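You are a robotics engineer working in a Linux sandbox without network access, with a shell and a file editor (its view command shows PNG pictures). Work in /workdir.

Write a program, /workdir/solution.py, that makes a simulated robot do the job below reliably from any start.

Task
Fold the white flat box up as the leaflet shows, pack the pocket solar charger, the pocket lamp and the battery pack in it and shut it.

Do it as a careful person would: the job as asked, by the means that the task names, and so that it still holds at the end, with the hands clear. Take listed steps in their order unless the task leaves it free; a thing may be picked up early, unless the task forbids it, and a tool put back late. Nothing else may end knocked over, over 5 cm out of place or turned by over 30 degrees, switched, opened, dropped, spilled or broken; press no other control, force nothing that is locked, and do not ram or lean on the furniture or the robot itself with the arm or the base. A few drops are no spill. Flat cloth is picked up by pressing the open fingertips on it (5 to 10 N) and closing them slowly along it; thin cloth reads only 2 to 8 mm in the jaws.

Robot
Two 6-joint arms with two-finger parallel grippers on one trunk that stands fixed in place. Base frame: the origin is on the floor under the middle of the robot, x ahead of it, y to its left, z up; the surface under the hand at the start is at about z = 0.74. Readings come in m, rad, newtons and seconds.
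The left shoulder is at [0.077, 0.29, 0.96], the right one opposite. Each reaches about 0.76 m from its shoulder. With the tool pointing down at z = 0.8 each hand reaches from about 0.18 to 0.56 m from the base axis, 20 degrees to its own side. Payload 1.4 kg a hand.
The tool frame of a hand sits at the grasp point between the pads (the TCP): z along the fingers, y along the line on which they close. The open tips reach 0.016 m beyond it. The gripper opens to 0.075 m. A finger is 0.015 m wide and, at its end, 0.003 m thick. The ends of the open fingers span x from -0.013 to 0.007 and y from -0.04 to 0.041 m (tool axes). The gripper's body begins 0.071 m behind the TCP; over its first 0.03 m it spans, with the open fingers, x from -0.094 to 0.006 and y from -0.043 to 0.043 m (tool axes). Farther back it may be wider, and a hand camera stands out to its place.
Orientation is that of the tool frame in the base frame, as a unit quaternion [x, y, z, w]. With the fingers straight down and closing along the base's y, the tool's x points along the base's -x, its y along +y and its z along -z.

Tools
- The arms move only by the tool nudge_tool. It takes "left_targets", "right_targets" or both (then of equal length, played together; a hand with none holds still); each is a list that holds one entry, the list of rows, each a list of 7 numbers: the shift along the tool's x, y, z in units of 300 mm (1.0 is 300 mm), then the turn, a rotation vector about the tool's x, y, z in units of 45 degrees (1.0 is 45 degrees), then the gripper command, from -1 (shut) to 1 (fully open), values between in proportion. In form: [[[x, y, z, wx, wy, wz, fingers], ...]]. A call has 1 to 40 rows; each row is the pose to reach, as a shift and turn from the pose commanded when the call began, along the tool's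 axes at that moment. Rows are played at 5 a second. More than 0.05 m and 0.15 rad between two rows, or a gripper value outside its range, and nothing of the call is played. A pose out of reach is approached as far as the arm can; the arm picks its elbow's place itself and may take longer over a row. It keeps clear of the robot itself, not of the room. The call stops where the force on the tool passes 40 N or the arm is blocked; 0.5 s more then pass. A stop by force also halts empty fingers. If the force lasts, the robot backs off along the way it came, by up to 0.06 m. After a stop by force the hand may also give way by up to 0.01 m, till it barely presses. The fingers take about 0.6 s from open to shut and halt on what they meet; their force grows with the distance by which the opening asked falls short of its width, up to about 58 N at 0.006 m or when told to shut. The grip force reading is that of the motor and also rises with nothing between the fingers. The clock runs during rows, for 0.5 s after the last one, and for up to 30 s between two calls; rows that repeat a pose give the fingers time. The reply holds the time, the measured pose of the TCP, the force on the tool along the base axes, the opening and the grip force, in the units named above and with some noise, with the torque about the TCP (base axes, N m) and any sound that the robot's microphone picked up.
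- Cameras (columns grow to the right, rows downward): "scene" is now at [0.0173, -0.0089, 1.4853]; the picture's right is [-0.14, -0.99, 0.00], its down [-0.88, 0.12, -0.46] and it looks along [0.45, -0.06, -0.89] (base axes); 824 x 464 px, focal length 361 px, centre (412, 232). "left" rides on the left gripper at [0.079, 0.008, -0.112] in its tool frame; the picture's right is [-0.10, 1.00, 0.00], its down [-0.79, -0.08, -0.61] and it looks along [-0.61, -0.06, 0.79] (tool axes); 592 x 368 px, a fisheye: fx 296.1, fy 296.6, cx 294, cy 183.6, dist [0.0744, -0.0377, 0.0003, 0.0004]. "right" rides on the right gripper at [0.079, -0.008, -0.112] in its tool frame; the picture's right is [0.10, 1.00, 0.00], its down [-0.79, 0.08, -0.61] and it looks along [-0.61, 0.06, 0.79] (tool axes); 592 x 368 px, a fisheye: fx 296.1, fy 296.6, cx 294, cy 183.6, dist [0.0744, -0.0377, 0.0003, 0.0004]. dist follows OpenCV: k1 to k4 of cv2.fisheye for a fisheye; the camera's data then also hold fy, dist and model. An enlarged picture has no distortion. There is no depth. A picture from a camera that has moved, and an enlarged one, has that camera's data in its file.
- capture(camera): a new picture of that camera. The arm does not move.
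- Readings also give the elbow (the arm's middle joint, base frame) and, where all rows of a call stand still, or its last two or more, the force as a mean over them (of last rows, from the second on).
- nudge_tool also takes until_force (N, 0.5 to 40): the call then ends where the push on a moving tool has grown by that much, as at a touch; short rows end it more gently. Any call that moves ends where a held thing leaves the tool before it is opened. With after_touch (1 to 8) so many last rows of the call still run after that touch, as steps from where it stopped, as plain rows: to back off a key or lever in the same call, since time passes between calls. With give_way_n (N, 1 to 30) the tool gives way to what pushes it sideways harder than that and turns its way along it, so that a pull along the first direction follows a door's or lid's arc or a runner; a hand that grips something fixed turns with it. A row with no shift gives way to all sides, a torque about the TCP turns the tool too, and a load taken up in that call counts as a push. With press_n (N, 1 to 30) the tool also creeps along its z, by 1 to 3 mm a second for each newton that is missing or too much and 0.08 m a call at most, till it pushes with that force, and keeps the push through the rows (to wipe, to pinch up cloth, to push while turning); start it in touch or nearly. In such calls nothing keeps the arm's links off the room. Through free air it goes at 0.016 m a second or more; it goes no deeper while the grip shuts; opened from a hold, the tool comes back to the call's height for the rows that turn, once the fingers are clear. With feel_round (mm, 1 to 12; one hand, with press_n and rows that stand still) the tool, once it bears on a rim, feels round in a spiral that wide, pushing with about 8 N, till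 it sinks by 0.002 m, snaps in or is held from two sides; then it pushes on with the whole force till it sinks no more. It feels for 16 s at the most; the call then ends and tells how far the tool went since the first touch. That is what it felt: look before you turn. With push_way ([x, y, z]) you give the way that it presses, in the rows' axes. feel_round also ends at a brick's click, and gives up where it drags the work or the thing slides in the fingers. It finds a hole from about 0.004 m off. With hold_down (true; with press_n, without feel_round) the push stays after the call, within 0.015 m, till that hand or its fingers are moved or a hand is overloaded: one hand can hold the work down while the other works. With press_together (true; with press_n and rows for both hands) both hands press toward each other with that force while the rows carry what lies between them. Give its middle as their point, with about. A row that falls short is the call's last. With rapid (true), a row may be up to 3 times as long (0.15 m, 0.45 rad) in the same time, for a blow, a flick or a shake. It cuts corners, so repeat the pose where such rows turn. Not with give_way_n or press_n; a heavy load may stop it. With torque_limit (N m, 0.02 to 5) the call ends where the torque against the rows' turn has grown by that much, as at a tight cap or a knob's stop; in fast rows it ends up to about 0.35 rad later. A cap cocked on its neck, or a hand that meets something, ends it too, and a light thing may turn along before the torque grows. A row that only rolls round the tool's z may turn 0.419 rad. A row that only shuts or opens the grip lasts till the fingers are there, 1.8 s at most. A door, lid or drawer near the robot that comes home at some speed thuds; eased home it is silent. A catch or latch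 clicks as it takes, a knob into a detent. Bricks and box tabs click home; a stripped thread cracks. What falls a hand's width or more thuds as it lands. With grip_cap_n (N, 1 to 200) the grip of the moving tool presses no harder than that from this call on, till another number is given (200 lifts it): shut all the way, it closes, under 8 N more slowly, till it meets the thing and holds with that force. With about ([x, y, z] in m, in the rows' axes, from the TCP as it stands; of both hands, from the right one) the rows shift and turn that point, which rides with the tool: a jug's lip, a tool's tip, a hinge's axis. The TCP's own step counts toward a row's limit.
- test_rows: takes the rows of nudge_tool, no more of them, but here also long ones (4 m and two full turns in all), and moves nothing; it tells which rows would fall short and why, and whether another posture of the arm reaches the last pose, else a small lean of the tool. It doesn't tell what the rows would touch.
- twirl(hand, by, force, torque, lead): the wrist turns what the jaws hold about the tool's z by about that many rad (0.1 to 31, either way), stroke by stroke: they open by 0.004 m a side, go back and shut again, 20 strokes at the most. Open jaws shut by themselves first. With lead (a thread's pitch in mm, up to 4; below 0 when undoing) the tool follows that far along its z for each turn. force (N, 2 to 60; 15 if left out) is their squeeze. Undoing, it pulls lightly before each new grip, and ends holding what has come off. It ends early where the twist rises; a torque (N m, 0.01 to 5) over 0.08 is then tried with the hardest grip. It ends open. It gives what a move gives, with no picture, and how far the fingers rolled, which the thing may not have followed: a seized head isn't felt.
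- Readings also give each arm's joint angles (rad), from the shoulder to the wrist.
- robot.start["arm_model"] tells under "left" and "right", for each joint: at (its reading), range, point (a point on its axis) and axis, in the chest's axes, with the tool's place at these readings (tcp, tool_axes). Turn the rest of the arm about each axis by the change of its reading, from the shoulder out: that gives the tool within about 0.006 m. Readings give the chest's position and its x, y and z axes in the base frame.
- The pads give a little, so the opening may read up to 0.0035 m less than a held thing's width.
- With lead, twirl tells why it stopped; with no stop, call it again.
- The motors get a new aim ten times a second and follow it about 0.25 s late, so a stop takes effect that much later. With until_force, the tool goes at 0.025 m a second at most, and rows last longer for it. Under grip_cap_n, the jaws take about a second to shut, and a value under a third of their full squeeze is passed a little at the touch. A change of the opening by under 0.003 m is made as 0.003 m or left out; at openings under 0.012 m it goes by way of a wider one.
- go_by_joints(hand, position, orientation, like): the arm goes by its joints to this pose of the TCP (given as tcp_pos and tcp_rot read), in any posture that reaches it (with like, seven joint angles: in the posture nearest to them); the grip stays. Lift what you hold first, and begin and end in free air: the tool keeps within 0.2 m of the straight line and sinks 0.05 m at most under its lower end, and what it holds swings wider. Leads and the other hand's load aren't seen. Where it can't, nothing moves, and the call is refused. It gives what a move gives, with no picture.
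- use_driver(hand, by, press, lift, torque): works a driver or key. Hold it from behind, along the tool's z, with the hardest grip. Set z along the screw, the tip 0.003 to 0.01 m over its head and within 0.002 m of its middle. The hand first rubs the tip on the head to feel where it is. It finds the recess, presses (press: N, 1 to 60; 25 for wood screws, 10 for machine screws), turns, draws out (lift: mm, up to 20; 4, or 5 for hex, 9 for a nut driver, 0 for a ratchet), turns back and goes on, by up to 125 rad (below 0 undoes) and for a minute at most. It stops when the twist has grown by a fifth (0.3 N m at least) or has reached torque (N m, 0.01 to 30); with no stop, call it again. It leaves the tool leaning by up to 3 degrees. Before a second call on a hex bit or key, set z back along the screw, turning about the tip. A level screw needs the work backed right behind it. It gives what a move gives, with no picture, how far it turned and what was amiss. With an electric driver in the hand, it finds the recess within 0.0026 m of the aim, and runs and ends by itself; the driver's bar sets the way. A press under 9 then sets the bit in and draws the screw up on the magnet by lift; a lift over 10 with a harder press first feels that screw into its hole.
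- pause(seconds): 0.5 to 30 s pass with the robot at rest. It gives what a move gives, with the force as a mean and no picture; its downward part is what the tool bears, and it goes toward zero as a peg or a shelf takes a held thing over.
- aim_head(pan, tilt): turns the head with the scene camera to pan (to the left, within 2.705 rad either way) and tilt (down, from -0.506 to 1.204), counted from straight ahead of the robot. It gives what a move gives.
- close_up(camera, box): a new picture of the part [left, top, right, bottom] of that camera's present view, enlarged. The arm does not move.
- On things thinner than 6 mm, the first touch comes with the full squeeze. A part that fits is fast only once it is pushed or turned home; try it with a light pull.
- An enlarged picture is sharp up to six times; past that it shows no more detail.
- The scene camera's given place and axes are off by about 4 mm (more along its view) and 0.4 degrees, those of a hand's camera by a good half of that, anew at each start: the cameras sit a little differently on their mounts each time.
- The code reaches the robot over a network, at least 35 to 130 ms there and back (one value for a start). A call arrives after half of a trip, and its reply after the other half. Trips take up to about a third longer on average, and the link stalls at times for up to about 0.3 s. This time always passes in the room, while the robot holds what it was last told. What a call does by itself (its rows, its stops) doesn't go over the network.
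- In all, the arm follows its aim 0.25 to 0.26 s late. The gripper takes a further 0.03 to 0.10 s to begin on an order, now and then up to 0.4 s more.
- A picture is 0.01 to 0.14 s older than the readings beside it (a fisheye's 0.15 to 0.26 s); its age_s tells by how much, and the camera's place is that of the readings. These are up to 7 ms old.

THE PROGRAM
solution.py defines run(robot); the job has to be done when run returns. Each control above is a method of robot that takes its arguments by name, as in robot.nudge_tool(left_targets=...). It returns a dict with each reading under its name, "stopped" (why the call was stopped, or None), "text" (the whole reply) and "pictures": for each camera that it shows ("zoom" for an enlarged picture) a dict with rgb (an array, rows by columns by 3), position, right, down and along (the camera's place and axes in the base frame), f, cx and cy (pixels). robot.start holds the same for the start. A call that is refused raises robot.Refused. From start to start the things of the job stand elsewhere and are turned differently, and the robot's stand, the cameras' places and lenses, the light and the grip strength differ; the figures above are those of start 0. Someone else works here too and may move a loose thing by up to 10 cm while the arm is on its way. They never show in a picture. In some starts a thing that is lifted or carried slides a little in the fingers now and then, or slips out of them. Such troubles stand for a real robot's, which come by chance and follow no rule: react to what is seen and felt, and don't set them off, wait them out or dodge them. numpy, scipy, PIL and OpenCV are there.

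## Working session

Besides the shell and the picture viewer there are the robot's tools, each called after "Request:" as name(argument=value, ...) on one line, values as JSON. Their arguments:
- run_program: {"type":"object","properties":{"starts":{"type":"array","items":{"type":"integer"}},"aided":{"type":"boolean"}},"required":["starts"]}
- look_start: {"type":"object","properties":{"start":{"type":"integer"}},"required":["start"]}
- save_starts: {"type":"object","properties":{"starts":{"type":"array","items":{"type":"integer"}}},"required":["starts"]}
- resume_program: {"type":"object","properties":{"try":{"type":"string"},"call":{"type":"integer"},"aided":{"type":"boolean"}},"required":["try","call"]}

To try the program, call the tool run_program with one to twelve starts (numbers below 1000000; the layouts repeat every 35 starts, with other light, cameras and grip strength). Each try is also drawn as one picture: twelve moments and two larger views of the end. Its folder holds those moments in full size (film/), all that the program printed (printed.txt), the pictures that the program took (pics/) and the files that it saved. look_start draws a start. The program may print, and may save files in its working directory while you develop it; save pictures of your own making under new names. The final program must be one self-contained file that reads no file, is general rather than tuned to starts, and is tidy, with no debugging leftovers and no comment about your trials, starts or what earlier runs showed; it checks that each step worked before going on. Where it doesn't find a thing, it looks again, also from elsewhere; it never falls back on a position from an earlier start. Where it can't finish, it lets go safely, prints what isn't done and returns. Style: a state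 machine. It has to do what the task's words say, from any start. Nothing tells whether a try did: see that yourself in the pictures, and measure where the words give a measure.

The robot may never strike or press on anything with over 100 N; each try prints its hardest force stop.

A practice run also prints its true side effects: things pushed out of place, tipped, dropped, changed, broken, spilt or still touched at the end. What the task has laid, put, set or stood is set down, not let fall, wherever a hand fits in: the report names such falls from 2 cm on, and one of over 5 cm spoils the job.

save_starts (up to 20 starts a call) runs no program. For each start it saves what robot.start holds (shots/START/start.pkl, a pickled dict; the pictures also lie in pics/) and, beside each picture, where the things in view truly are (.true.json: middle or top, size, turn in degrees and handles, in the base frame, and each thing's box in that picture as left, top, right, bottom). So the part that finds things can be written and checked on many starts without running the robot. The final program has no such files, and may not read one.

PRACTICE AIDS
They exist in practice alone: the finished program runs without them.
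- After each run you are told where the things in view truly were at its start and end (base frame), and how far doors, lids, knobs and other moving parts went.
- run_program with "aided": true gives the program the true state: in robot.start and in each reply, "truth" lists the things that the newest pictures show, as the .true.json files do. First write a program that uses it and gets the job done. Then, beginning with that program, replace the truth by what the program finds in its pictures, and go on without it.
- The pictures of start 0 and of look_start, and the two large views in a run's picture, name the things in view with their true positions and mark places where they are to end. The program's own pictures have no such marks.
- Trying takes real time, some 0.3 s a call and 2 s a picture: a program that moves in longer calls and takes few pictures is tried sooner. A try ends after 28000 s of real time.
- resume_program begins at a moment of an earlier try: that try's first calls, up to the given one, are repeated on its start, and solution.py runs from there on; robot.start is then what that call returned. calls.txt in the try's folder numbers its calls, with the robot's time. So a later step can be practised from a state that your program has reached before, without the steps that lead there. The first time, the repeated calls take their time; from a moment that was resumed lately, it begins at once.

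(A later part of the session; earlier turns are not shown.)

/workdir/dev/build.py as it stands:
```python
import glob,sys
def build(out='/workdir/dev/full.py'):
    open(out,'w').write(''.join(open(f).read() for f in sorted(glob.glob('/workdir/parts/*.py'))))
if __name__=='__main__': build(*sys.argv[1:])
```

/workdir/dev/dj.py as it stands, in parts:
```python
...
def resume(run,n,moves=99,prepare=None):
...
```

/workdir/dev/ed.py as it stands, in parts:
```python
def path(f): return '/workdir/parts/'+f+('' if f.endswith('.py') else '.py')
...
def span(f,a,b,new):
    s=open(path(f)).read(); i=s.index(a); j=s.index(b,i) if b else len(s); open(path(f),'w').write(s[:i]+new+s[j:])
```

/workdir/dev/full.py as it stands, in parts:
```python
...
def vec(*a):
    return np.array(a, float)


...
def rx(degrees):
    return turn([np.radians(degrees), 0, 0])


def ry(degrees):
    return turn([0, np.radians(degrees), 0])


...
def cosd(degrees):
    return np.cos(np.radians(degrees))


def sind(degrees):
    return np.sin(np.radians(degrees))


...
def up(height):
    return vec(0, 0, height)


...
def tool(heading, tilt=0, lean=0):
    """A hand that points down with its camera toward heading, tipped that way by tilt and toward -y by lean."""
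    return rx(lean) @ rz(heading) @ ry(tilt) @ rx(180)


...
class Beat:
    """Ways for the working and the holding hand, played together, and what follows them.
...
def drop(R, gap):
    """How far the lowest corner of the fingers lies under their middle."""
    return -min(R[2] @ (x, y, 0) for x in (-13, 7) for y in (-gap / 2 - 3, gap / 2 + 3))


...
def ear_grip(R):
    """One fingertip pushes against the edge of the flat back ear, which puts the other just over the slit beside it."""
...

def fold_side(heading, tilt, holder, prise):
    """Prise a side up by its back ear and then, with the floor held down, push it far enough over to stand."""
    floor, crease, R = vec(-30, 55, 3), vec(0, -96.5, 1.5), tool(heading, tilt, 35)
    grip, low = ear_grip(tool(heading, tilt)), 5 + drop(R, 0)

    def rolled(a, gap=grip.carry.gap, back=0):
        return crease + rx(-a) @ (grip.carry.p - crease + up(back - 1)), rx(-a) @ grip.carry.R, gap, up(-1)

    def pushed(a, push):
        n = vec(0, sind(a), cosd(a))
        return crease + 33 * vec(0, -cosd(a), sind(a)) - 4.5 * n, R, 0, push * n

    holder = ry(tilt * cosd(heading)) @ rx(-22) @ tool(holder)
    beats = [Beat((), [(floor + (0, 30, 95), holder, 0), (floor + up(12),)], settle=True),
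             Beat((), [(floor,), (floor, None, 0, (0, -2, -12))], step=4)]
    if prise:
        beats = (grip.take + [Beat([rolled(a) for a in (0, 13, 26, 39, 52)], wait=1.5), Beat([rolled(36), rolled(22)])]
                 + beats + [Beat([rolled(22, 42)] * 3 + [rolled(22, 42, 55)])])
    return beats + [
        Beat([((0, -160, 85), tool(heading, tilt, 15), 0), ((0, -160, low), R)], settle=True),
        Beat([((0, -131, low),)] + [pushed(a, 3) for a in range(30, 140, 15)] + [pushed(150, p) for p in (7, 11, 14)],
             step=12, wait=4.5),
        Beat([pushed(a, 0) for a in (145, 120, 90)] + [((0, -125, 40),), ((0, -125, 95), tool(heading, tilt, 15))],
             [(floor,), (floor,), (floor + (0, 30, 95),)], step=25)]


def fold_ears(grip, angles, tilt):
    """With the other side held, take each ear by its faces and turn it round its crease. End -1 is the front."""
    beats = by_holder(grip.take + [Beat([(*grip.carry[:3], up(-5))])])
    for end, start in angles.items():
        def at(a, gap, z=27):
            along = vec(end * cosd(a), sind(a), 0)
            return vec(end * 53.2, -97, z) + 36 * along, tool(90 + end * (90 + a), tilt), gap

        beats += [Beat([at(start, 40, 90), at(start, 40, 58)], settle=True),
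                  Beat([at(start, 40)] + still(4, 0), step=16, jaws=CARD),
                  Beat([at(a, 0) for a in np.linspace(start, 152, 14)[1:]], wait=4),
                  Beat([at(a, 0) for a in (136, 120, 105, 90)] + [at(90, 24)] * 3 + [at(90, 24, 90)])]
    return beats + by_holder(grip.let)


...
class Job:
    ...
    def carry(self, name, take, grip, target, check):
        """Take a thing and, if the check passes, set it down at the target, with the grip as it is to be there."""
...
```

```bash
cd /workdir; grep -n "==" runs/153_start153/trace.txt | head -60; awk '/^== rs|^== ls/{c++} c>=1 && c<=4' runs/153_start153/trace.txt | cut -c1-170 | head -90
```

```text
10:== Hl(568,45,-170) #70 t105 [ 488.5    5.  -170.3] 
19:== Sl0:b(300,260) #83 t130 [ 566.    44.5 -170. ] 
28:== rs/l10 #99 t154 [ 565.5   44.5 -170. ] 4
44:== recover #121
47:== rs/l8 #128 t211 [601.5  62.5 180. ] 4
54:== recover #136
57:== Sl0:l(400,260) #141 t233 [ 593.5   56.5 -178.7] 
66:== rs/l6 #157 t255 [ 594.    56.5 -178.7] 4
78:== recover #173
81:== rs/l15 #180 t301 [ 570.    99.5 -179. ] 4
90:== Sr15:s(280,-420) #197 t339 [ 570.    97.5 -179. ] 
98:== recover #209
101:== Hl(550,118,-109) #214 t377 [ 569.5   97.5 -179. ] 
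108:== Sl0:l(260,180) #225 t398 [ 553.5  115.  -109. ] 
117:== Hl(454,75,-39) #241 t424 [ 553.5  115.  -109. ] 
124:== ls/l12 #252 t449 [456.   80.  -38.7] 22
140:== re/r20 #279 t503 [447.   85.5 -39.7] 11
156:== Sr0:s(280,-420) #307 t575 [446.5  84.  -39.5] 
165:== Hr(406,44,60) #323 t606 [446.5  84.  -39.5] 
172:== le/l10 #334 t631 [409.   44.5  60.3] 8
188:== li/r8 #362 t703 [408.   43.5  60.8] 23
218:== f/l18 #398 t783 [408.   50.5  61.5] 16
231:== Sl0:b(260,-60) #419 t830 [408.5  48.   61.8] 
240:== lw/l13 #435 t855 [408.5  48.   61.8] 6
253:== Hl(368,146,-20) #458 t906 [408.   45.5  59.8] 
260:== rw/r10 #469 t934 [370.  144.5 -20.2] 23
273:== sc/r18 #490 t978 [371.5 141.  -17.7] 
283:== l/l20 #507 t1007 [371.5 141.  -17.7] 
293:== bp/l20 #523 t1032 [371.5 141.  -17.7] 
303:== Hl(392,141,-78) #539 t1056 [371.5 141.  -17.7] 
310:== l/r6 #549 t1080 [395.  141.5 -76.8] 17
339:== l/r7 #587 t1161 [387.  151.5 -85.5] 1
353:== l/r5 #606 t1200 [386.5 146.5 -89.1] 1
367:== l/r2 #625 t1239 [386.  141.  -93.1] 1
381:== Hl(364,114,-97) #644 t1278 [384.5 134.  -96.8] 
385:== recover #649
388:== Hl(359,98,-102) #653 t1299 [ 379.   118.  -101.8] 
393:== recover #659
== rs/l10 #99 t154 [ 565.5   44.5 -170. ] 4
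  agree #104 0.94
  0 #104 l(67 -127 18) F(-0 1 0) w40.5  
  1 #105 l(70 -129 4) F(-0 -0 -4) w40.5  
  2 #106 l(71 -122 3) F(-0 3 -3) w40.7  
  3 #107 l(70 -109 7) F(-2 1 -0) w40.5  box(-3 9 2|0)
  7 #108 l(73 -108 0) F(0 -1 -6) w38.4  box(-3 11 2|0)
  8 #110 l(76 -109 19) F(-0 1 -1) w38.4 rs 50 box(-0 1 2|0)
  9 #111 l(74 -117 10) F(1 -2 2) w38.4 rs 21 box(-1 -0 2|0)
  10 #115 l(74 -118 9) F(1 -1 -0) w38.4 r(-30 55 15) F(-0 0 0) w0.0  box(-1 -0 2|0)
  11 #116 l(74 -118 9) F(2 -1 1) w38.4 r(-28 55 2) F(-0 -1 -12) w0.0  box(-1 -0 2|0)
  12 #117 l(79 -110 48) F(1 1 6) w42.6 r(-27 56 8) F(-3 -3 -17) w0.0 ls 10 box(2 2 3|10)
   STOP 120 stopped in row 1 (left hand): the held thing left the tool; the commanded pose is now the 
   STOP 121 stopped in row 14 (right hand): the arm was blocked (hand on something outside); the comma
  13 #121 l(0 -164 5) F(0 -1 1) w0.0 r(-47 56 11) F(-0 1 -1) w0.0 rw 2 rs -0 ls 1 box(-31 -11 -9|2)
TROUBLE #121 stopped in row 14 (right hand): the arm was blocked (hand on something outside); the commanded pose is now the measured one
== recover #121
  agree #127 0.87
  seen #128 [601.5  62.5 180. ] rs4/-0 rfe-4/1 rbe-16/0 box(7 2 1|2)
== rs/l8 #128 t211 [601.5  62.5 180. ] 4
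  agree #133 0.85
  0 #133 l(67 -127 17) F(0 0 0) w39.8  box(7 2 1|2)
  1 #134 l(71 -128 4) F(-1 1 -4) w39.8 lid 2 bw 4 rbe -2 box(7 2 1|1)
  2 #135 l(73 -114 4) F(-0 1 -2) w39.8 bw -0 rbe 1 box(7 6 2|0)
  7 #136 l(74 -113 2) F(-2 1 -8) w35.4  box(7 6 2|0)
TROUBLE #136 the left jaws read 35.4 mm
== recover #136
  agree #140 0.94
  seen #141 [ 593.5   56.5 -178.7] rs11/0 rfe-2 rbe-9/0 
== Sl0:l(400,260) #141 t233 [ 593.5   56.5 -178.7] 
  0 #145 l(217 -156 43) F(-1 0 -1) w56.6  
  confirm lamp [0.8 1.2 1. ]
  0 #147 l(216 -157 43) F(-0 -1 0) w56.6  
  1 #148 l(216 -158 4) F(-1 0 -1) w33.1  
  0 #153 l(197 -208 7) F(-0 -1 0) w33.1  
  1 #154 l(199 -209 79) F(0 -1 1) w41.2  
  agree #156 0.93
  seen #157 [ 594.    56.5 -178.7]  
== rs/l6 #157 t255 [ 594.    56.5 -178.7] 4
  agree #162 0.93
  0 #162 l(67 -127 17) F(-1 1 -0) w40.3  
  1 #163 l(69 -129 3) F(-1 -0 -4) w40.0  
  2 #164 l(72 -114 4) F(-2 1 -1) w40.3 lid 0 box(-1 4 1|0)
  7 #165 l(73 -112 0) F(-3 1 -9) w38.4  box(-1 7 1|0)
  8 #167 l(74 -109 19) F(-1 1 -2) w38.4 rs 50 box(1 0 1|0)
  9 #168 l(72 -119 10) F(2 -1 -0) w38.4 rs 21 box(1 0 1|0)
  10 #172 l(73 -119 10) F(-0 -1 -1) w38.4 r(-31 54 14) F(2 0 -0) w0.0  box(1 -1 1|0)
   STOP 173 stopped in row 6 (right hand): the arm was blocked; the commanded pose is now the measured
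  11 #173 l(73 -119 9) F(-0 0 -1) w38.4 r(-34 52 10) F(0 -1 -0) w0.0  box(1 -1 1|0)
TROUBLE #173 stopped in row 6 (right hand): the arm was blocked; the commanded pose is now the measured one
== recover #173
  agree #179 0.93
  seen #180 [ 570.    99.5 -179. ] rs19 rfe2 rbe-5 
== rs/l15 #180 t301 [ 570.    99.5 -179. ] 4
  agree #185 0.93
  0 #185 r(-30 54 14) F(2 1 1) w0.0  
  1 #186 r(-27 53 2) F(1 -2 -14) w0.0  
  2 #190 l(-0 -161 10) F(0 1 -0) w0.0 r(-27 53 2) F(1 -2 -13) w0.0  
  3 #192 l(3 -72 18) F(1 7 -10) w0.0 r(-27 54 2) F(1 -2 -13) w0.0 rbe -25 rs 145 rfe -25 
  4 #193 l(2 -124 93) F(-1 0 2) w0.0 r(-29 86 98) F(-0 1 1) w0.0 rbe -10 rs 84 rfe -10 
  agree #196 0.92
  seen #197 [ 570.    97.5 -179. ] rs82 rfe-10 rbe-11 
== Sr15:s(280,-420) #197 t339 [ 570.    97.5 -179. ] 
  0 #201 r(293 -48 39) F(1 2 -0) w70.4  
  confirm solar charger [1.5 1.  0.5]
  0 #203 r(292 -49 40) F(-0 -1 -1) w70.4  
  1 #204 r(290 -53 5) F(-0 -0 -1) w47.4  
   STOP 206 stopped in row 20 (right hand): the held thing left the tool; the commanded pose is now th
   TEXT 206 heard: thud
TROUBLE #209 the solar charger has slipped from the fingers
== recover #209
  agree #213 0.92
  seen #214 [ 569.5   97.5 -179. ]  
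== Hl(550,118,-109) #214 t377 [ 569.5   97.5 -179. ] 
  agree #219 0.92
  0 #219 l(-1 -96 60) F(1 1 -0) w36.3  
  1 #220 l(-2 -97 29) F(-1 0 -1) w2.1 rs 90 
  0 #222 l(-1 -96 98) F(1 2 1) w36.1 rs 84 box(0 4 1|0)
  agree #224 0.87
  seen #225 [ 553.5  115.  -109. ]  
== Sl0:l(260,180) #225 t398 [ 553.5  115.  -109. ] 
  0 #229 l(-83 -200 44) F(1 0 0) w55.9  
  confirm lamp [0.2 0.5 0.5]
  0 #231 l(-83 -200 44) F(-1 1 -1) w55.9  
  1 #232 l(-84 -200 4) F(0 -1 -1) w33.1  
  0 #237 l(43 -300 5) F(-0 0 0) w33.1  
  1 #238 l(44 -301 79) F(-0 -0 1) w41.2  
  agree #240 0.87
  seen #241 [ 553.5  115.  -109. ]  
== Hl(454,75,-39) #241 t424 [ 553.5  115.  -109. ] 
```

```bash
cd /workdir; cat parts/30_plan.py
```

```text
# ---------------------------------------------------------------------------------------------------- the planning

def solid(points, radii=0):
    """Balls as rows of x, y, z and radius."""
    return np.c_[points, np.broadcast_to(radii, len(points))]


class Task:
    """A skill given to one hand, with the poses that stand for it when places are compared."""

    def __init__(self, beats, worker, grip=None):
        self.beats, self.worker, self.grip, self.failures = beats, worker, grip, 0
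        self.hands = (worker, OTHER[worker])
        self.poses, self.pairs = ([], []), set()
        last, index = [Way(), Way()], [None, None]
        for beat in beats:
            for i in range(max(map(len, beat.ways))):
                for role, ways in enumerate(beat.ways):
                    if i < len(ways):
                        last[role] = follow(last[role], ways[i])
                        index[role] = self.keep(role, last[role])
                if None not in index:
                    self.pairs.add(tuple(index))
            if beat.leave:
                index[0 if beat.ways[0] else 1] = None
        self.balls = np.concatenate([solid(Arm.hand(*way[:3]), Arm.RADII[:Arm.HAND]) for way in sum(self.poses, [])])

    def keep(self, role, way):
        for i, known in enumerate(self.poses[role]):
            if np.linalg.norm(known.p - way.p) < 14 and np.trace(known.R.T @ way.R) > 1 + 2 * cosd(7):
                if np.linalg.norm(way.force) > np.linalg.norm(known.force):
                    self.poses[role][i] = known._replace(force=way.force)
                return i
        self.poses[role].append(way)
        return len(self.poses[role]) - 1

    def gap_to(self, places, points):
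        """For many places: the least room between the hands and some points."""
        return (KDTree(points).query(placed(np.atleast_2d(places), self.balls[:, :3]))[0] - self.balls[:, 3]).min(1)

    def low_balls(self, frame):
        low = self.balls[self.balls[:, 2] - self.balls[:, 3] < 26]
        return solid(frame.outer(low[:, :3]), low[:, 3])

    def ease(self, arms, room, places, least=0):
        """For many places: the degrees left to the joints' limits, or less where room is short. Rough under least."""
        ease, alive, spin = np.full(len(places), 20.0), np.arange(len(places)), spins(places)

        def tip(way):
            return spin[alive] @ way.p + places[alive] * (1, 1, 0), spin[alive] @ way.R

        def joints(role, way):
            return arms[self.hands[role]].posture(*tip(way))[1]

        def figure(role, way):
            arm, pose = arms[self.hands[role]], tip(way)
            return arm.balls(*pose, way.gap, arm.posture(*pose)[2])

        def elbow_room(role, way):
            balls = figure(role, way)
            space = room.clearance(balls, np.linalg.norm(way.force))
            return (np.minimum(space, lookup(room.inside, balls[:, :2]).min(1) - 3) if way.force[2] < -2.5 else space) / 2

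        def between_arms(a, b):
            return apart(figure(0, self.poses[0][a]), figure(1, self.poses[1][b])) / 2 - 3

        everyone = [(role, way) for role in (0, 1) for way in self.poses[role]]
        for test, cases in ((joints, [case for k in range(4) for case in everyone[k::4]]), (elbow_room, everyone),
                            (between_arms, self.pairs)):
            for case in cases:
                if len(alive):
                    ease[alive] = np.minimum(ease[alive], test(*case))
                    alive = alive[ease[alive] > least]
        return ease - 4 * self.failures


def tasks_of(skills):
    return [Task(beats, hand) for beats in skills for hand in HANDS]


def grip_tasks(grips):
    return [Task(grip.take + grip.let, hand, grip) for grip in grips for hand in HANDS]


@functools.lru_cache(None)
def lifts(name, tilts=(0, 15, 30), skews=(None,)):
    return grip_tasks([item_grip(ITEMS[name].size, *how) for how in itertools.product(tilts, (0, 1), skews)])


def box_grips(angles):
    """The ways to hold the box in its present shape."""
    standing = [side for side, name in SIDES.items() if angles[name + " side"] > 68]
    flat = [side for side, name in SIDES.items() if angles[name + " side"] < 14]
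    return side_grips(standing) + ear_grips(flat) + (front_grips() if angles["front wall"] > 80 else [])


def grid(*axes):
    return np.stack(np.meshgrid(*axes, indexing="ij"), -1).astype(float)


def swept(shapes, balls=()):
    """The distance of each cell of the plan from some outlines and balls."""
    mask = empty_plan()
    for shape in shapes:
        paint_hull(mask, cells(shape), 1)
    for ball in balls:
        cv2.circle(mask, tuple(np.int32(cells(ball[:3]).round()).tolist()), int(round(ball[3] / CELL)), 1, -1)
    return distance_from(mask)


class Planner:
    """Chooses skills, places for the box with the hauls that lead there, and places for things in the way."""

    ENOUGH, GOOD = 1.5, 5
    TAKE, STEP_SERVED, THING_IN_THE_WAY = 9, 22, 25

    def __init__(self, arms, eyes):
        self.arms, self.eyes, self.room = arms, eyes, eyes.room
        self.stuck = set()

    def ease(self, task, places, least=0):
        return task.ease(self.arms, self.room, np.atleast_2d(places), least)

    def best_ease(self, tasks, places):
        ease = np.zeros(len(places))
        for task in tasks:
            poor = np.flatnonzero(ease < 2 * self.GOOD)
            if len(poor):
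                ease[poor] = np.maximum(ease[poor], self.ease(task, places[poor], self.GOOD - 2))
        return ease

    def things(self):
        """The outlines of the things that still lie on the table."""
        return {name: frame.outer(block(ITEMS[name].size)) for name, frame in self.eyes.items.items()
                if not self.eyes.in_tray(frame)}

    def touched(self, task, frame):
        return [name for name, points in self.things().items() if task.gap_to(frame.pose, points)[0] < 5]

    def pick(self, tasks, frame):
        """The best of some tasks at one place, or None."""
        rated = [(ease, self.touched(task, frame), task) for task in tasks for ease in self.ease(task, frame.pose)
                 if ease >= self.ENOUGH]
        rated = [(min(ease, 14) + ease / 10 - 7 * len(names), task) for ease, names, task in rated
                 if self.stuck.isdisjoint(names)]
        return max(rated, key=lambda r: r[0])[1] if rated else None

    def margins(self, places):
        """How far the box keeps from other things and from the platform, and its middle from the table's edge."""
        points = placed(places, footprint(self.eyes.angles))
        middle = placed(places, [(u, v, 0) for u in (-20, 95) for v in (-55, 55)])
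        return np.stack([self.room.distance(points).min(1) - 16, points[..., 0].min(1) - 175,
                         lookup(self.room.inside, middle).min(1) - 15], -1)

    def crowding(self, places, margin, names=ITEMS):
        """How many of some things lie within a margin of the box."""
        middle = Frame(450, -200, 0)
        near = swept([middle.outer(outline) for outline in outlines(self.eyes.angles).values()]) < margin
        count, spin = np.zeros(len(places)), spins(places)
        for points in [points for name, points in self.things().items() if name in names]:
            count += lookup(near, middle.outer((points[::2] - (places * (1, 1, 0))[:, None]) @ spin)).any(1)
        return count

    def haul_costs(self, mesh, start, grips):
        """Seconds to each place of a mesh, and the way back from it. Layer 0 is the box let go, the others held."""
        places, size = mesh.reshape(-1, 3), mesh[..., 0].size
        margins = self.margins(places)
        allowed = np.flatnonzero((margins >= np.minimum(margins[start] - 3, 0)).all(1))
        toll, index = np.zeros(size), np.arange(size).reshape(mesh.shape[:3])
        toll[allowed] = (3 * self.crowding(places[allowed], 10) + 40 * self.crowding(places[allowed], 10, self.stuck)
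                         - np.minimum(margins[allowed], 0).sum(1) / 10)
        edges = [([start], [start], [1])]
        for layer, task in enumerate(grips, 1):
            ease = np.zeros(size)
            ease[allowed] = self.ease(task, places[allowed])
            held = np.flatnonzero(ease > self.ENOUGH)
            strain = np.maximum(2 * self.GOOD - ease, 0)
            if not len(held):
                continue
            touches = task.gap_to(places[held], np.concatenate([[up(-99)], *self.things().values()])) < 5
            cost = self.TAKE + strain[held] + self.THING_IN_THE_WAY * touches + max(task.grip.slant() - 30, 0)
            edges.append((held, held + layer * size, cost))
            for shift in list(itertools.product((-1, 0, 1), repeat=3))[:13]:
                beside = np.roll(index, shift, (0, 1, 2)).ravel()[held]
                ok = (ease[beside] > self.ENOUGH) & (abs(places[beside] - places[held])[:, :2].max(1) < 21)
                a, b = held[ok], beside[ok]
                cost = np.linalg.norm(vec(0.2, 0.2, 0.35) * shift) + (toll + strain / 10)[[a, b]].mean(0)
                edges.append((a + layer * size, b + layer * size, cost))
        a, b, cost = map(np.concatenate, zip(*edges))
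        graph = sparse.csr_matrix((cost, (a, b)), shape=[size * (len(grips) + 1)] * 2)
        cost, back = dijkstra(graph, directed=False, indices=start, return_predecessors=True)
        return cost[:size] - np.minimum(margins, 0).sum(1), back

    def hauls(self, stages):
        """Hauls to a place that serves the first stage, and as many of the next as pays. Gives them and the tasks.

        A stage is a list of steps in free order, and a step a list of tasks to choose from.
        """
        pose, grips = self.eyes.box.pose, grip_tasks(box_grips(self.eyes.angles))
        mesh = grid(np.arange(220, 640, 20) + (pose[0] + 10) % 20 - 10, np.arange(-460, 260, 20) + (pose[1] + 10) % 20 - 10,
                    np.arange(-180, 180, 10) + (pose[2] + 180) % 10)
        places = mesh.reshape(-1, 3)
        start = np.linalg.norm(places - pose, axis=1).argmin()
        cost, back = self.haul_costs(mesh, start, grips)
        cost[start] = np.inf
        alive = np.flatnonzero(np.isfinite(cost))
        for margin, names in ((30, ITEMS), (30, self.stuck), (70, self.stuck), (110, self.stuck), (150, self.stuck)):
            cost[alive] += self.THING_IN_THE_WAY * self.crowding(places[alive], margin, names)
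        worth = np.full(len(places), -np.inf)
        for k, stage in enumerate(stages):
            eases = np.array([self.best_ease(tasks, places[alive]) for tasks in stage])
            served = eases > self.GOOD - 2
            gain = (served * (self.STEP_SERVED / len(stage) ** 0.5 - 2.5 * np.maximum(2 * self.GOOD - eases, 0))).sum(0)
            worth[alive] = worth[alive] + gain if k else np.where(served.any(0), gain - cost[alive], -np.inf)
            alive = alive[served.all(0)]
            if not len(alive):
                break
        if not np.isfinite(worth.max()):
            raise Trouble("no place for the box is within reach")
        nodes = [worth.argmax()]
        while nodes[0] != start:
            nodes.insert(0, back[nodes[0]])
        legs = [(grips[layer - 1], places[np.array(list(leg)) % len(places)])
                for layer, leg in itertools.groupby(nodes, lambda node: node // len(places)) if layer]
        end = Frame(*places[nodes[-1]])
        return legs, [task for stage in stages[:2] for tasks in stage for task in [self.pick(tasks, end)] if task]

    def sweep(self, legs, tasks, frame):
        """The distance of each cell from what some hauls, and then some tasks, pass over."""
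        frames = [frame] + [Frame(*pose) for _, path in legs for pose in fine_path(path)]
        balls = [task.low_balls(Frame(*path[end])) for task, path in legs for end in (0, -1)]
        balls += [task.low_balls(frames[-1]) for task in tasks]
        shapes = [f.outer(outline) for f in frames for outline in outlines(self.eyes.angles).values()]
        return swept(shapes, np.concatenate(balls) if balls else ())

    def in_the_way(self, legs, tasks):
        """The things that the first of some hauls, or else the first of some tasks, would touch."""
        if not legs:
            under = self.sweep([], [], self.eyes.box) == 0
            return self.touched(tasks[0], self.eyes.box) + [n for n, p in self.things().items() if lookup(under, p).any()]
        (task, path), there = legs[0], self.sweep([], [], self.eyes.box)
        passed, end = self.sweep(legs[:1], [], self.eyes.box), self.sweep([], [], Frame(*path[-1]))
        return [name for name, points in self.things().items()
                if lookup(passed, points).min() < min(9, lookup(there, points).min() - 2) or lookup(end, points).min() < 15
                or name in self.touched(task, self.eyes.box)]

    def clutter(self, name):
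        """Points on the other things and on the box's raised panels."""
        card = self.eyes.box.outer(footprint(self.eyes.angles))
        return np.concatenate([card[card[:, 2] > 8], [up(-99)]] + [p for n, p in self.things().items() if n != name])

    def takes(self, name, tasks):
        """Those of some grips that can take a thing where it lies, each with its ease."""
        frame, clutter = self.eyes.items[name], self.clutter(name)
        rated = [(min(self.ease(task, frame.pose)[0], 2 * task.gap_to(frame.pose, clutter)[0] + 8), task) for task in tasks]
        return [(ease, task) for ease, task in rated if ease >= self.ENOUGH]

    def far_things(self):
        """The things that lie where neither hand could lift them."""
        return [name for name in self.things()
                if all(self.ease(task, self.eyes.items[name].pose)[0] < self.ENOUGH + 1 for task in lifts(name))]

    def free_places(self, name):
        """Places on the table and in view where a thing can lie clear of all else."""
        others = swept([self.eyes.box.outer(o) for o in outlines(self.eyes.angles).values()]
                       + [points for n, points in self.things().items() if n != name])
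        places = grid(np.arange(220, 700, 20), np.arange(-640, 340, 20), np.arange(-180, 180, 30)).reshape(-1, 3)
        points = placed(places, block(ITEMS[name].size))
        return places[np.min([lookup(self.room.inside, points) - 26, lookup(self.room.in_view, points) - 12,
                              self.room.distance(points) - 25, lookup(others, points) - 24], 0).min(1) > 0]

    def handiness(self, name, places):
        """For many places: the ease with which a thing would be lifted there."""
        handy, clutter = np.zeros(len(places)), self.clutter(name)
        for task in lifts(name):
            ease = self.ease(task, places) - task.grip.slant() / 10
            better = np.flatnonzero(ease > np.minimum(handy, 8) + 0.5)
            better = better[task.gap_to(places[better], clutter) > 6] if len(better) else better
            handy[better] = ease[better]
        return handy

    def shift(self, name, keep_clear):
        """A grip for a thing and a handy place for it out of the way, or None."""
        places, clutter = self.free_places(name), self.clutter(name)
        clear = lookup(keep_clear, placed(places, block(ITEMS[name].size))).min(1)
        handy = self.handiness(name, places)
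        far = np.linalg.norm(places[:, :2] - self.eyes.items[name].pose[:2], axis=1)
        worth = (np.minimum(clear, 60) + 5 * np.minimum(handy, 8) - far / 20
                 + np.minimum(np.linalg.norm(places[:, :2] - (420, -40), axis=1), 400) / 5)
        usable = (handy > 2) & (clear > 16)
        places, worth = places[usable], worth[usable]
        for tasks in (lifts(name, (0, 15, 30, -15, 42)), lifts(name, (36, 46, 53), (0, -14, 14)), lifts(name, (46, 53), (-27, 27))):
            takes, ratings = self.takes(name, tasks) if len(places) else [], []
            for ease, task in takes:
                ease = np.minimum(self.ease(task, places), ease)
                possible = (ease > self.ENOUGH) & (task.gap_to(places, clutter) > 3)
                ratings.append(np.where(possible, worth + 3 * np.minimum(ease, 8) - task.grip.slant() / 3, -np.inf))
            if np.isfinite(ratings).any():
                take, place = np.unravel_index(np.argmax(ratings), np.shape(ratings))
                return takes[take][1], Frame(*places[place])
        self.stuck.add(name)


def fine_path(path):
    """The poses of a haul, with its corners rounded and at most five degrees between them."""
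    path = np.c_[path[:, :2], np.degrees(np.unwrap(np.radians(path[:, 2])))]
    middles = (path[:-1] + path[1:]) / 2
    corners = (middles[:-1] + 2 * path[1:-1] + middles[1:]) / 4
    return np.array([path[0], *(pose for pair in zip(middles, [*corners, path[-1]]) for pose in pair)])
```

```bash
cd /workdir/dev; cat ed.py; cat > t0.py <<'EOF'
from ed import *
span('20_skills','def fold_side(','def fold_ears(','''def prise_side(R):
    """Lift a flat side by its back ear. The outer finger then holds the ear down while the inner leaves the slit."""
    crease, grip = vec(0, -96.5, 1.5), ear_grip(R)

    def rolled(a):
        return crease + rx(-a) @ (grip.carry.p - crease - up(1)), rx(-a) @ R, grip.carry.gap, up(-1)

    def in_slit(a, z, gap):
        return vec(74, -99.5, z) + rx(-a) @ vec(0, -gap / 2, drop(R, 0)), rx(-a) @ R, gap

    return grip.take + [
        Beat([rolled(a) for a in (0, 13, 26, 39, 52)], wait=2),
        Beat([in_slit(52, 2, gap) for gap in (41, 41, 41, 36, 31, 27, 27)]),
        Beat([in_slit(a, z, 27) for a, z in ((40, 2), (30, 2), (20, 2), (10, 4), (10, 4), (0, 8), (0, 8), (-8, 12))]),
        Beat([in_slit(-8, 60, 27)], step=25)]


def fold_side(heading, tilt, holder, flat):
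    """With the floor held down, get under a side and push it far enough over to stand."""
    floor, crease, R = vec(-30, 55, 3), vec(0, -96.5, 1.5), tool(heading, tilt, 35)
    holder, low = ry(tilt * cosd(heading)) @ rx(-22) @ tool(holder), 3 + drop(R, 0)

    def pushed(a, push):
        n = vec(0, sind(a), cosd(a))
        return crease + 33 * vec(0, -cosd(a), sind(a)) - 4.5 * n, R, 0, push * n

    return (prise_side(tool(heading, tilt)) if flat else []) + [
        Beat([((0, -165, 85), tool(heading, tilt, 15), 0), ((0, -165, low + 6), R)],
             [(floor + (0, 30, 95), holder, 0), (floor + up(12),)], settle=True),
        Beat([((0, -160, low),)], [(floor,), (floor, None, 0, (0, -2, -12))], step=4),
        Beat([((0, -131, low),)] + [pushed(a, 3) for a in range(30, 140, 15)] + [pushed(150, p) for p in (7, 11, 14)],
             step=12, wait=4.5),
        Beat([pushed(a, 0) for a in (145, 120, 90)] + [((0, -125, 40),), ((0, -125, 95), tool(heading, tilt, 15))],
             [(floor,), (floor,), (floor + (0, 30, 95),)], step=25)]


''')
EOF
python3 t0.py; cd ..; python3 dev/build.py; cat > solution.py <<'EOF'
import sys; sys.path.insert(0,'/workdir/dev')
from dj import *
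run=resume('153_start153',99,1)
EOF
python3 -c "import solution"; cat parts/40_see.py
```

```text
def path(f): return '/workdir/parts/'+f+('' if f.endswith('.py') else '.py')
def sub(f,a,b,n=1):
    s=open(path(f)).read(); assert s.count(a)==n,(f,a,s.count(a)); open(path(f),'w').write(s.replace(a,b))
def span(f,a,b,new):
    s=open(path(f)).read(); i=s.index(a); j=s.index(b,i) if b else len(s); open(path(f),'w').write(s[:i]+new+s[j:])


# ---------------------------------------------------------------------------------------------------- the seeing

def cut_edges():
    """For the panels whose corrugated edge shows when they stand: points on that edge and their outward normals."""
    edges = {}
    for name, panel in PANELS.items():
        if name.endswith(("side", "ear", "inner wall", "wing", "flap")):
            outline, points = np.array(panel.outline), []
            for a, b in zip(outline, np.roll(outline, -1, 0)):
                outward = unit(b - a)[::-1] * (1, -1)
                outward *= np.sign(outward @ (a - outline.mean(0)))
                if outward @ np.cross((*panel.axis, 0), up(-1))[:2] > -0.5 and not (name.endswith("side") and abs(outward[0]) > 0.5):
                    n = int(np.linalg.norm(b - a) / 3)
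                    points += [(*p, THICKNESS / 2, *outward, 0) for p in np.linspace(a, b, 2 * n + 1)[1::2]]
            edges[name] = np.hsplit(np.array(points), 2)
    return edges


CUT_EDGES = cut_edges()
FACES = {name: np.array([(*p, z) for z in (0.8, THICKNESS) for p in panel.outline]) for name, panel in PANELS.items()}


def climb(score, x, steps, rounds):
    """The best place near x, by ever smaller steps along each axis."""
    x, steps, best = np.array(x, float), np.array(steps, float), score(x)
    for _ in range(rounds):
        for _ in range(5):
            before = best
            for step in np.r_[np.diag(steps), -np.diag(steps)]:
                value = score(x + step)
                if value > best:
                    x, best = x + step, value
            if best == before:
                break
        steps /= 2
    return x, best


def box_candidates(view, angles, count=3):
    """Poses at which the box, a bright shape on dark ground, fits the picture best."""
    pixels = view.pixels(PLAN)
    light = cv2.copyMakeBorder(sample(tones(view.rgb), pixels)[..., 0], 60, 60, 60, 60, cv2.BORDER_REPLICATE)
    shapes, fits = outlines(angles).values(), []
    for yaw in range(-180, 180, 5):
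        shape = np.zeros((121, 121), np.uint8)
        for outline in shapes:
            paint(shape, (outline @ rz(yaw).T)[:, 1::-1] / CELL + 60, 1)
        ring = cv2.dilate(shape, np.ones((7, 7))) - shape
        lining = shape - cv2.erode(shape, np.ones((7, 7)))
        fit = cv2.matchTemplate(light, np.float32(lining / lining.sum() - ring / ring.sum()), cv2.TM_CCORR)
        fit *= view.shows(pixels) & (np.linalg.norm(PLAN, axis=-1) < 900)
        fits.append((fit.max(), *PLAN.reshape(-1, 3)[fit.argmax(), :2], yaw))
    chosen = []
    for _, *pose in sorted(fits, reverse=True):
        if all(abs(wrap(pose[2] - other[2])) > 25 for other in chosen):
            chosen.append(pose)
    return chosen[:count]


def colours(view, box):
    """The tones of the table around the flat blank, and those of the blank."""
    picture = tones(view.rgb)
    ring, lining = (view.pixels(box.outer(RIM + k * RIM_NORMALS)) for k in (16, -12))
    around = sample(picture, ring[view.shows(ring)])
    table = np.median(around[around[:, 1] >= np.percentile(around[:, 1], 35)], 0)
    return table, np.median(sample(picture, lining[view.shows(lining)]), 0)


def item_candidates(view, table, hidden, name, near=None):
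    """The places where something of a thing's colour and shape lies in full view, and how well each fits."""
    item, found = ITEMS[name], []
    own, corners = np.array(item.colour, bool), block(item.size, -1)
    balanced = view.rgb * np.exp(vec(1, 0, -1) * (table[1] - 0.1) / 2 - table[0])
    vivid = balanced[..., own].min(-1) - balanced[..., ~own].max(-1) > item.strength
    mask = cv2.morphologyEx(np.uint8(vivid & (hidden == 0)), cv2.MORPH_CLOSE, np.ones((5, 5)))
    for outline in cv2.findContours(mask, cv2.RETR_EXTERNAL, cv2.CHAIN_APPROX_SIMPLE)[0]:
        hull = np.float32(cv2.convexHull(outline)[:, 0])
        middle, sides, yaw = cv2.minAreaRect(np.float32(view.ground(hull, item.size[2] / 2)[:, :2]))
        size = sides[0] * sides[1] / (item.size[0] * item.size[1])
        if size < 0.3 or (size > 2.2 and not near) or not view.shows(hull, 1).all():
            continue

        def overlap(pose):
            model = cv2.convexHull(np.float32(view.pixels(Frame(*pose).outer(corners))))
            shared = cv2.intersectConvexConvex(model, hull)[0]
            return shared / (cv2.contourArea(model) + cv2.contourArea(hull) - shared)

        starts = [near.pose] if near else [(*middle, yaw), (*middle, yaw + 90)]
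        pose, fit = max((climb(overlap, start, (4, 4, 8), 5) for start in starts), key=lambda f: f[1])
        found.append((Frame(*pose), fit))
    return found


class Sight:
    """A picture of the head camera, read for where it shows card and where bare table."""

    def __init__(self, view, table, white, arms, room):
        self.view, self.table, self.white = view, table, white
        self.hidden = np.zeros(view.rgb.shape[:2], np.uint8)
        for balls in arms:
            sizes = (Arm.RADII + 14) * view.focal[0] / np.maximum((balls - view.place) @ view.axes[:, 2], 50)
            for pixel, size in zip(np.clip(view.pixels(balls), -9999, 9999), sizes):
                cv2.circle(self.hidden, tuple(map(int, pixel)), int(size), 1, -1)
        paint_hull(self.hidden, view.pixels(np.maximum(PLATFORM, (60, -np.inf, 0))), 1)
        clear = self.hidden == 0
        if room:
            ground = view.ground(np.stack(np.meshgrid(*map(np.arange, view.size)), -1))
            clear &= lookup((room.inside > 5) & (distance_from(room.taken) > 5), ground)
        light, blue = np.moveaxis((tones(view.rgb) - table) / (white - table), -1, 0)
        self.card = np.float32(np.clip(4 * np.maximum(light, 0.85 * blue) - 2.1, -1, 1) * clear)
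        brown = white[1] - tones(view.rgb, 1.3)[..., 1]
        self.brown = np.float32(np.clip(brown / 0.25, 0, 1) * (brown < 0.8) * (self.hidden == 0))

    def ignore(self, items):
        for name, frame in items.items():
            for image in (self.card, self.brown):
                paint_hull(image, self.view.pixels(frame.outer(block(ITEMS[name].size, 4))), 0)
        return self

    def in_view(self):
        pixels = self.view.pixels(PLAN)
        return self.view.shows(pixels) & (sample(self.hidden, pixels) == 0)

    def bare_table(self):
        """The cells of the plan that have the table's colour."""
        light, blue = np.moveaxis(sample(tones(self.view.rgb, 1.2), self.view.pixels(PLAN)) - self.table, -1, 0)
        contrast = self.table[1] - self.white[1]
        return self.in_view() & (-0.7 < light) & (light < 0.36) & (-0.42 * contrast < blue) & (blue < 0.16)

    def silhouette(self, frame, moves):
        mask = np.zeros(self.card.shape, np.uint8)
        for name, face in FACES.items():
            paint_hull(mask, self.view.pixels(frame.outer(face @ moves[name][0].T + moves[name][1])), 1)
        return mask

    def score(self, pose, moves):
        """Square millimetres of card under the model, less those of table, plus its cut edges that are seen."""
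        frame, view = Frame(*pose), self.view
        mask = self.silhouette(frame, moves)
        area = cv2.mean(self.card, mask)[0] * cv2.countNonZero(mask) * ((frame.origin - view.place) @ view.axes[:, 2] / view.focal[0]) ** 2
        points = frame.outer(np.concatenate([p @ moves[name][0].T + moves[name][1] for name, (p, _) in CUT_EDGES.items()]))
        normals = np.concatenate([n @ moves[name][0].T for name, (_, n) in CUT_EDGES.items()]) @ frame.axes.T
        facing = np.clip(2 * normals @ unit(view.place - frame.origin), 0, 1)
        return area + 24 * facing @ sample(self.brown, view.pixels(points))

    def agreement(self, pose, angles):
        """The share of the band along the model's outline that looks as it should."""
        mask = self.silhouette(Frame(*pose), hinges(angles))
        band = (cv2.dilate(mask, np.ones((13, 13))) > cv2.erode(mask, np.ones((13, 13)))) & (self.card != 0)
        return np.mean((self.card[band] > 0) == (mask[band] > 0)) if band.sum() > 600 else np.nan

    def place_box(self, pose, angles, coarse=8):
        moves = hinges(angles)
        return climb(lambda x: self.score(x, moves), pose, (coarse, coarse, coarse / 3), int(np.log2(coarse)) + 2)

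    def fit_box(self, pose, guesses, free):
        """The pose and the free angles that fit best, starting from the best of some guesses at the angles."""
        (pose, _), angles = max(((self.place_box(pose, angles), angles) for angles in guesses), key=lambda fit: fit[0][1])
        for name in free:
            trials = ({**angles, name: angle} for angle in (angles[name], *range(-30 * ("ear" in name), 130, 3)))
            angles = max(trials, key=lambda trial: self.score(pose, hinges(trial)) - 0.5 * abs(trial[name] - angles[name]))
        x, _ = climb(lambda x: self.score(x[:3], hinges({**angles, **dict(zip(free, x[3:]))})),
                     (*pose, *(angles[name] for name in free)), (2, 2, 0.7, *[4] * len(free)), 3)
        return x[:3], {**angles, **dict(zip(free, x[3:]))}


class Eyes:
    """The head camera, and what it has last seen of the box and the three things."""

    GAZES = ((-0.3, 1.1), (0.25, 1.1), (-0.85, 1.1), (-0.3, 0.85))

    def __init__(self, hands):
        self.hands, self.correction, self.gaze = hands, np.zeros((2, 3)), None
        self.wide = self.colours = self.room = self.box = None
        self.angles, self.items, self.doubted = dict(FLAT), {}, {}

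    def view(self, picture):
        view = View(picture)
        return view.moved((self.correction @ view.axes.T).ravel())

    def sight(self, picture, arms=None):
        return Sight(self.view(picture), *self.colours, arms or self.hands.figures(), self.room)

    def capture(self, gaze):
        if gaze != self.gaze:
            self.hands.call("aim_head", pan=gaze[0], tilt=gaze[1])
        self.gaze, self.wide = gaze, self.hands.call("capture", camera="scene")["pictures"]["scene"]
        return self.wide

    def close_up(self, points, margin):
        wide = self.view(self.wide)
        pixels = wide.pixels(np.concatenate([points + (x, y, 0) for x in (-margin, margin) for y in (-margin, margin)]))
        half = wide.size * np.clip((np.ptp(pixels, axis=0) / wide.size).max(), 0.2, 1) / 2
        middle = np.clip((pixels.min(0) + pixels.max(0)) / 2, half, wide.size - half)
        box = [int(edge) for edge in (*(middle - half), *(middle + half))]
        return self.sight(self.hands.call("close_up", camera="scene", box=box)["pictures"]["zoom"])

    def find_blank(self):
        """Find the flat blank anew. Its known shape also tells how the camera sits on its mount."""
        for gaze in self.GAZES:
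            wide, fits = self.view(self.capture(gaze)), []
            for pose in box_candidates(wide, FLAT):
                self.colours = colours(wide, Frame(*pose))
                sight = self.sight(self.wide)
                pose = sight.place_box(pose, FLAT)[0]
                fits.append((sight.agreement(pose, FLAT), *pose))
            for _, *pose in sorted(np.nan_to_num(fits).tolist(), reverse=True):
                self.box = Frame(*pose)
                self.colours = colours(wide, self.box)
                sight = self.close_up(self.box.outer(RIM), 25)
                self.box = Frame(*sight.place_box(pose, FLAT, 4)[0])
                by, _, share = align(sight.view, self.box, sight.hidden, (6, 0.01), (12, 8, 4, 2.5, 2))
                if share > 0.7:
                    self.correction = self.correction + by.reshape(2, 3) @ sight.view.axes
                    return
        raise Trouble("the flat box is not to be seen")

    def loose(self):
        """The outlines of what may be moved."""
        return ([self.box.outer(outline) for outline in outlines(self.angles).values()]
                + [frame.outer(block(ITEMS[name].size)) for name, frame in self.items.items()])

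    def in_tray(self, frame):
        return (abs(self.box.inner(frame.outer(block((60, 25, 0))))[:, :2]) < (54, 97)).all()

    def box_lies_at(self, box):
        """What is in the tray goes along with it."""
        for name, frame in self.items.items():
            if self.in_tray(frame):
                place = box.outer(self.box.inner(frame.origin))
                self.items[name] = Frame(*place[:2], frame.pose[2] + box.pose[2] - self.box.pose[2])
        self.box = box

    def spot(self, sight, names, least):
        """Note where the sight shows the things, and return those that it does not show."""
        missing = []
        for name in names:
            expected = self.items.get(name, self.box).origin
            found = [(fit - np.linalg.norm(frame.origin - expected) / 1000, frame)
                     for frame, fit in item_candidates(sight.view, sight.table, sight.hidden, name)
                     if fit > (0.4 if self.in_tray(frame) else least) and np.linalg.norm(frame.origin - expected) < 600]
            if found:
                self.items[name] = max(found, key=lambda f: f[0])[1]
            else:
                missing.append(name)
        return missing

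    def find_items(self, names):
        """Look closely where the things were, then over the whole table, then all round with the hands aside."""
        def missing_from_close(names):
            known = [self.items[name].origin for name in names if name in self.items]
            return self.spot(self.close_up(np.array(known), 70), names, 0.8) if known else names

        names, usual = missing_from_close(names), self.gaze
        for hand, gazes in ((None, [usual]), ("right", self.GAZES), ("left", self.GAZES)):
            if names and hand:
                self.hands.go(hand, self.hands.arms[hand].aside())
            for gaze in gazes:
                if names:
                    self.spot(self.sight(self.capture(gaze)), names, 0.7)
                    names = missing_from_close(names)
        if self.gaze != usual:
            self.capture(usual)
        if names:
            raise Trouble("the %s is not to be seen" % names[0])

    def find_box(self, guesses, free):
        """Fit the box's pose and free angles where it was, or else wherever it is. Gives the sight that showed it."""
        pose, fits = self.box.pose, []
        for gaze in (None, self.gaze, *self.GAZES):
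            if gaze:
                wide = self.sight(self.capture(gaze)).ignore(self.items)
                starts = [(start, angles) for angles in guesses for start in box_candidates(wide.view, angles)]
                starts += [(self.box.pose + (x, y, 0), guesses[0]) for x in (-60, 0, 60) for y in (-60, 0, 60)]
                pose = max((wide.place_box(*start) for start in starts), key=lambda fit: fit[1])[0]
            sight = self.close_up(Frame(*pose).outer(np.concatenate([footprint(angles) for angles in guesses])), 25)
            pose, angles = sight.ignore(self.items).fit_box(pose, guesses, free)
            fits.append((np.nan_to_num(sight.agreement(pose, angles)), sight, pose, angles))
            if fits[-1][0] > 0.85:
                break
        agreement, sight, pose, angles = max(fits, key=lambda fit: fit[0])
        if agreement < 0.75:
            raise Trouble("the box is not to be seen")
        self.box_lies_at(Frame(*pose[:2], wrap(pose[2])))
        self.angles = angles
        return sight

    def doubt(self, name, frame):
        """Break off over a thing that seems moved, unless a good look has already shown that this is just where it is."""
        before, self.doubted[name] = self.doubted.get(name), frame
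        if not before or np.linalg.norm(before.origin - frame.origin) > 4 or abs(sind(before.pose[2] - frame.pose[2])) > 0.07:
            raise Trouble("the %s seems to have been moved" % name)

    def confirm_box(self):
        """With the hands over the box, see that it still lies where it was."""
        sight = self.close_up(self.box.outer(footprint(self.angles)), 25).ignore(self.items)
        if sight.agreement(self.box.pose, self.angles) < 0.72:
            self.doubt("box", self.box)

    def confirm_item(self, name, calibration):
        """With a hand over a thing, see through that hand's camera just where it lies."""
        hand, frame = calibration.arm.name, self.items[name]
        view, _ = calibration.view(self.hands.call("capture", camera=hand)["pictures"][hand])
        seen, fit = max(item_candidates(view, np.median(calibration.tables, 0), 0, name, frame),
                        key=lambda found: found[1], default=(frame, 0))
        if fit < 0.6 or np.linalg.norm(seen.origin - frame.origin) > 16 or (fit > 0.85 and abs(seen.pose[2] - frame.pose[2]) > 15):
            self.doubt(name, frame)
            return frame
        return seen if fit > 0.85 else frame
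```

Request:
resume_program(try="153_start153", call=99, aided=true)

```text
start 153: the program ran to its end; ended at 217 s after 27 calls; force stops 0; side effects: none; picture: runs/158_start153/film.png
truly, at the start (base frame, m): white flat box middle [0.486, -0.004, 0.741], turned 99.0 degrees; pocket solar charger middle [0.274, 0.141, 0.748], turned -154.0 degrees; white flat box inside top [0.484, -0.004, 0.743], turned 99.0 degrees; pocket lamp middle [0.38, 0.198, 0.749], turned 78.0 degrees; battery pack middle [0.519, 0.233, 0.749], turned -55.0 degrees; white flat box lid flap middle [0.266, -0.04, 0.741], turned to 0.0 degrees (shut 90.0, open 0.0); white flat box lid middle [0.335, -0.028, 0.741], turned to -0.0 degrees (shut 90.0, open 0.0); white flat box left lid wing middle [0.349, -0.136, 0.741], turned to 0.0 degrees (shut 90.0, open 0.0); white flat box right lid wing middle [0.315, 0.078, 0.741], turned to 0.0 degrees (shut 90.0, open 0.0); white flat box back wall middle [0.408, -0.016, 0.741], turned to -0.0 degrees (shut 90.0, open 0.0); white flat box right back ear middle [0.389, 0.101, 0.741], turned to 0.0 degrees (shut 90.0, open 0.0); white flat box left back ear middle [0.427, -0.134, 0.741], turned to 0.0 degrees (shut 90.0, open 0.0); white flat box right side middle [0.467, 0.114, 0.741], turned to 0.0 degrees (shut 90.0, open 0.0); white flat box right front ear middle [0.547, 0.127, 0.741], turned to -0.0 degrees (shut 90.0, open 0.0); white flat box left side middle [0.505, -0.121, 0.741], turned to 0.0 degrees (shut 90.0, open 0.0); white flat box front wall middle [0.564, 0.009, 0.741], turned to -0.0 degrees (shut 90.0, open 0.0)
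truly, at the end (base frame, m): white flat box middle [0.561, 0.037, 0.742], turned 100.0 degrees; pocket solar charger middle [0.274, 0.141, 0.748], turned -154.0 degrees; white flat box inside top [0.56, 0.037, 0.743], turned 100.0 degrees; pocket lamp middle [0.38, 0.198, 0.749], turned 78.0 degrees; battery pack middle [0.299, 0.25, 0.749], turned -89.0 degrees; red plug middle [0.277, -0.682, 0.746], turned 0.0 degrees; white plug middle [0.397, -0.697, 0.746], turned 0.0 degrees; green plug middle [0.307, -0.747, 0.746], turned 0.0 degrees; box leaflet middle [0.583, -0.397, 0.873], turned -86.0 degrees; white flat box right lid wing middle [0.389, 0.116, 0.742], turned to 0.4 degrees (shut 90.0, open 0.0); white flat box right back ear middle [0.466, 0.125, 0.763], turned to -10.6 degrees (shut 90.0, open 0.0)
truly, parts that move: white flat box lid flap turns from 90 (shut) to 0 (open) degrees: 0 at the start, 0 to 0 on the way, 0 at the end; white flat box lid turns from 90 (shut) to 0 (open) degrees: -0 at the start, -0 to 1.9 on the way, 0 at the end; white flat box left lid wing turns from 90 (shut) to 0 (open) degrees: 0 at the start, 0 to 0.2 on the way, 0.2 at the end; white flat box right lid wing turns from 90 (shut) to 0 (open) degrees: 0 at the start, 0 to 0.4 on the way, 0.4 at the end; white flat box back wall turns from 90 (shut) to 0 (open) degrees: -0 at the start, -3.5 to 0.1 on the way, -0 at the end; white flat box right back ear turns from 90 (shut) to 0 (open) degrees: 0 at the start, -27.4 to 1.8 on the way, -10.6 at the end; white flat box left back ear turns from 90 (shut) to 0 (open) degrees: 0 at the start, 0 to 0 on the way, 0 at the end; white flat box right side turns from 90 (shut) to 0 (open) degrees: 0 at the start, -0.1 to 146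 on the way, 84.5 at the end
rs/l10 [rs82 rfe-11 rbe-11] Not done: fold up the left side; turn in the right ears; turn in the left ears; roll the front wall over and lock it; bend up the right wing; bend up the left wing; bend up the flap; pack the solar charger; pack the lamp; pack the battery pack; shut the lid.
t213
```

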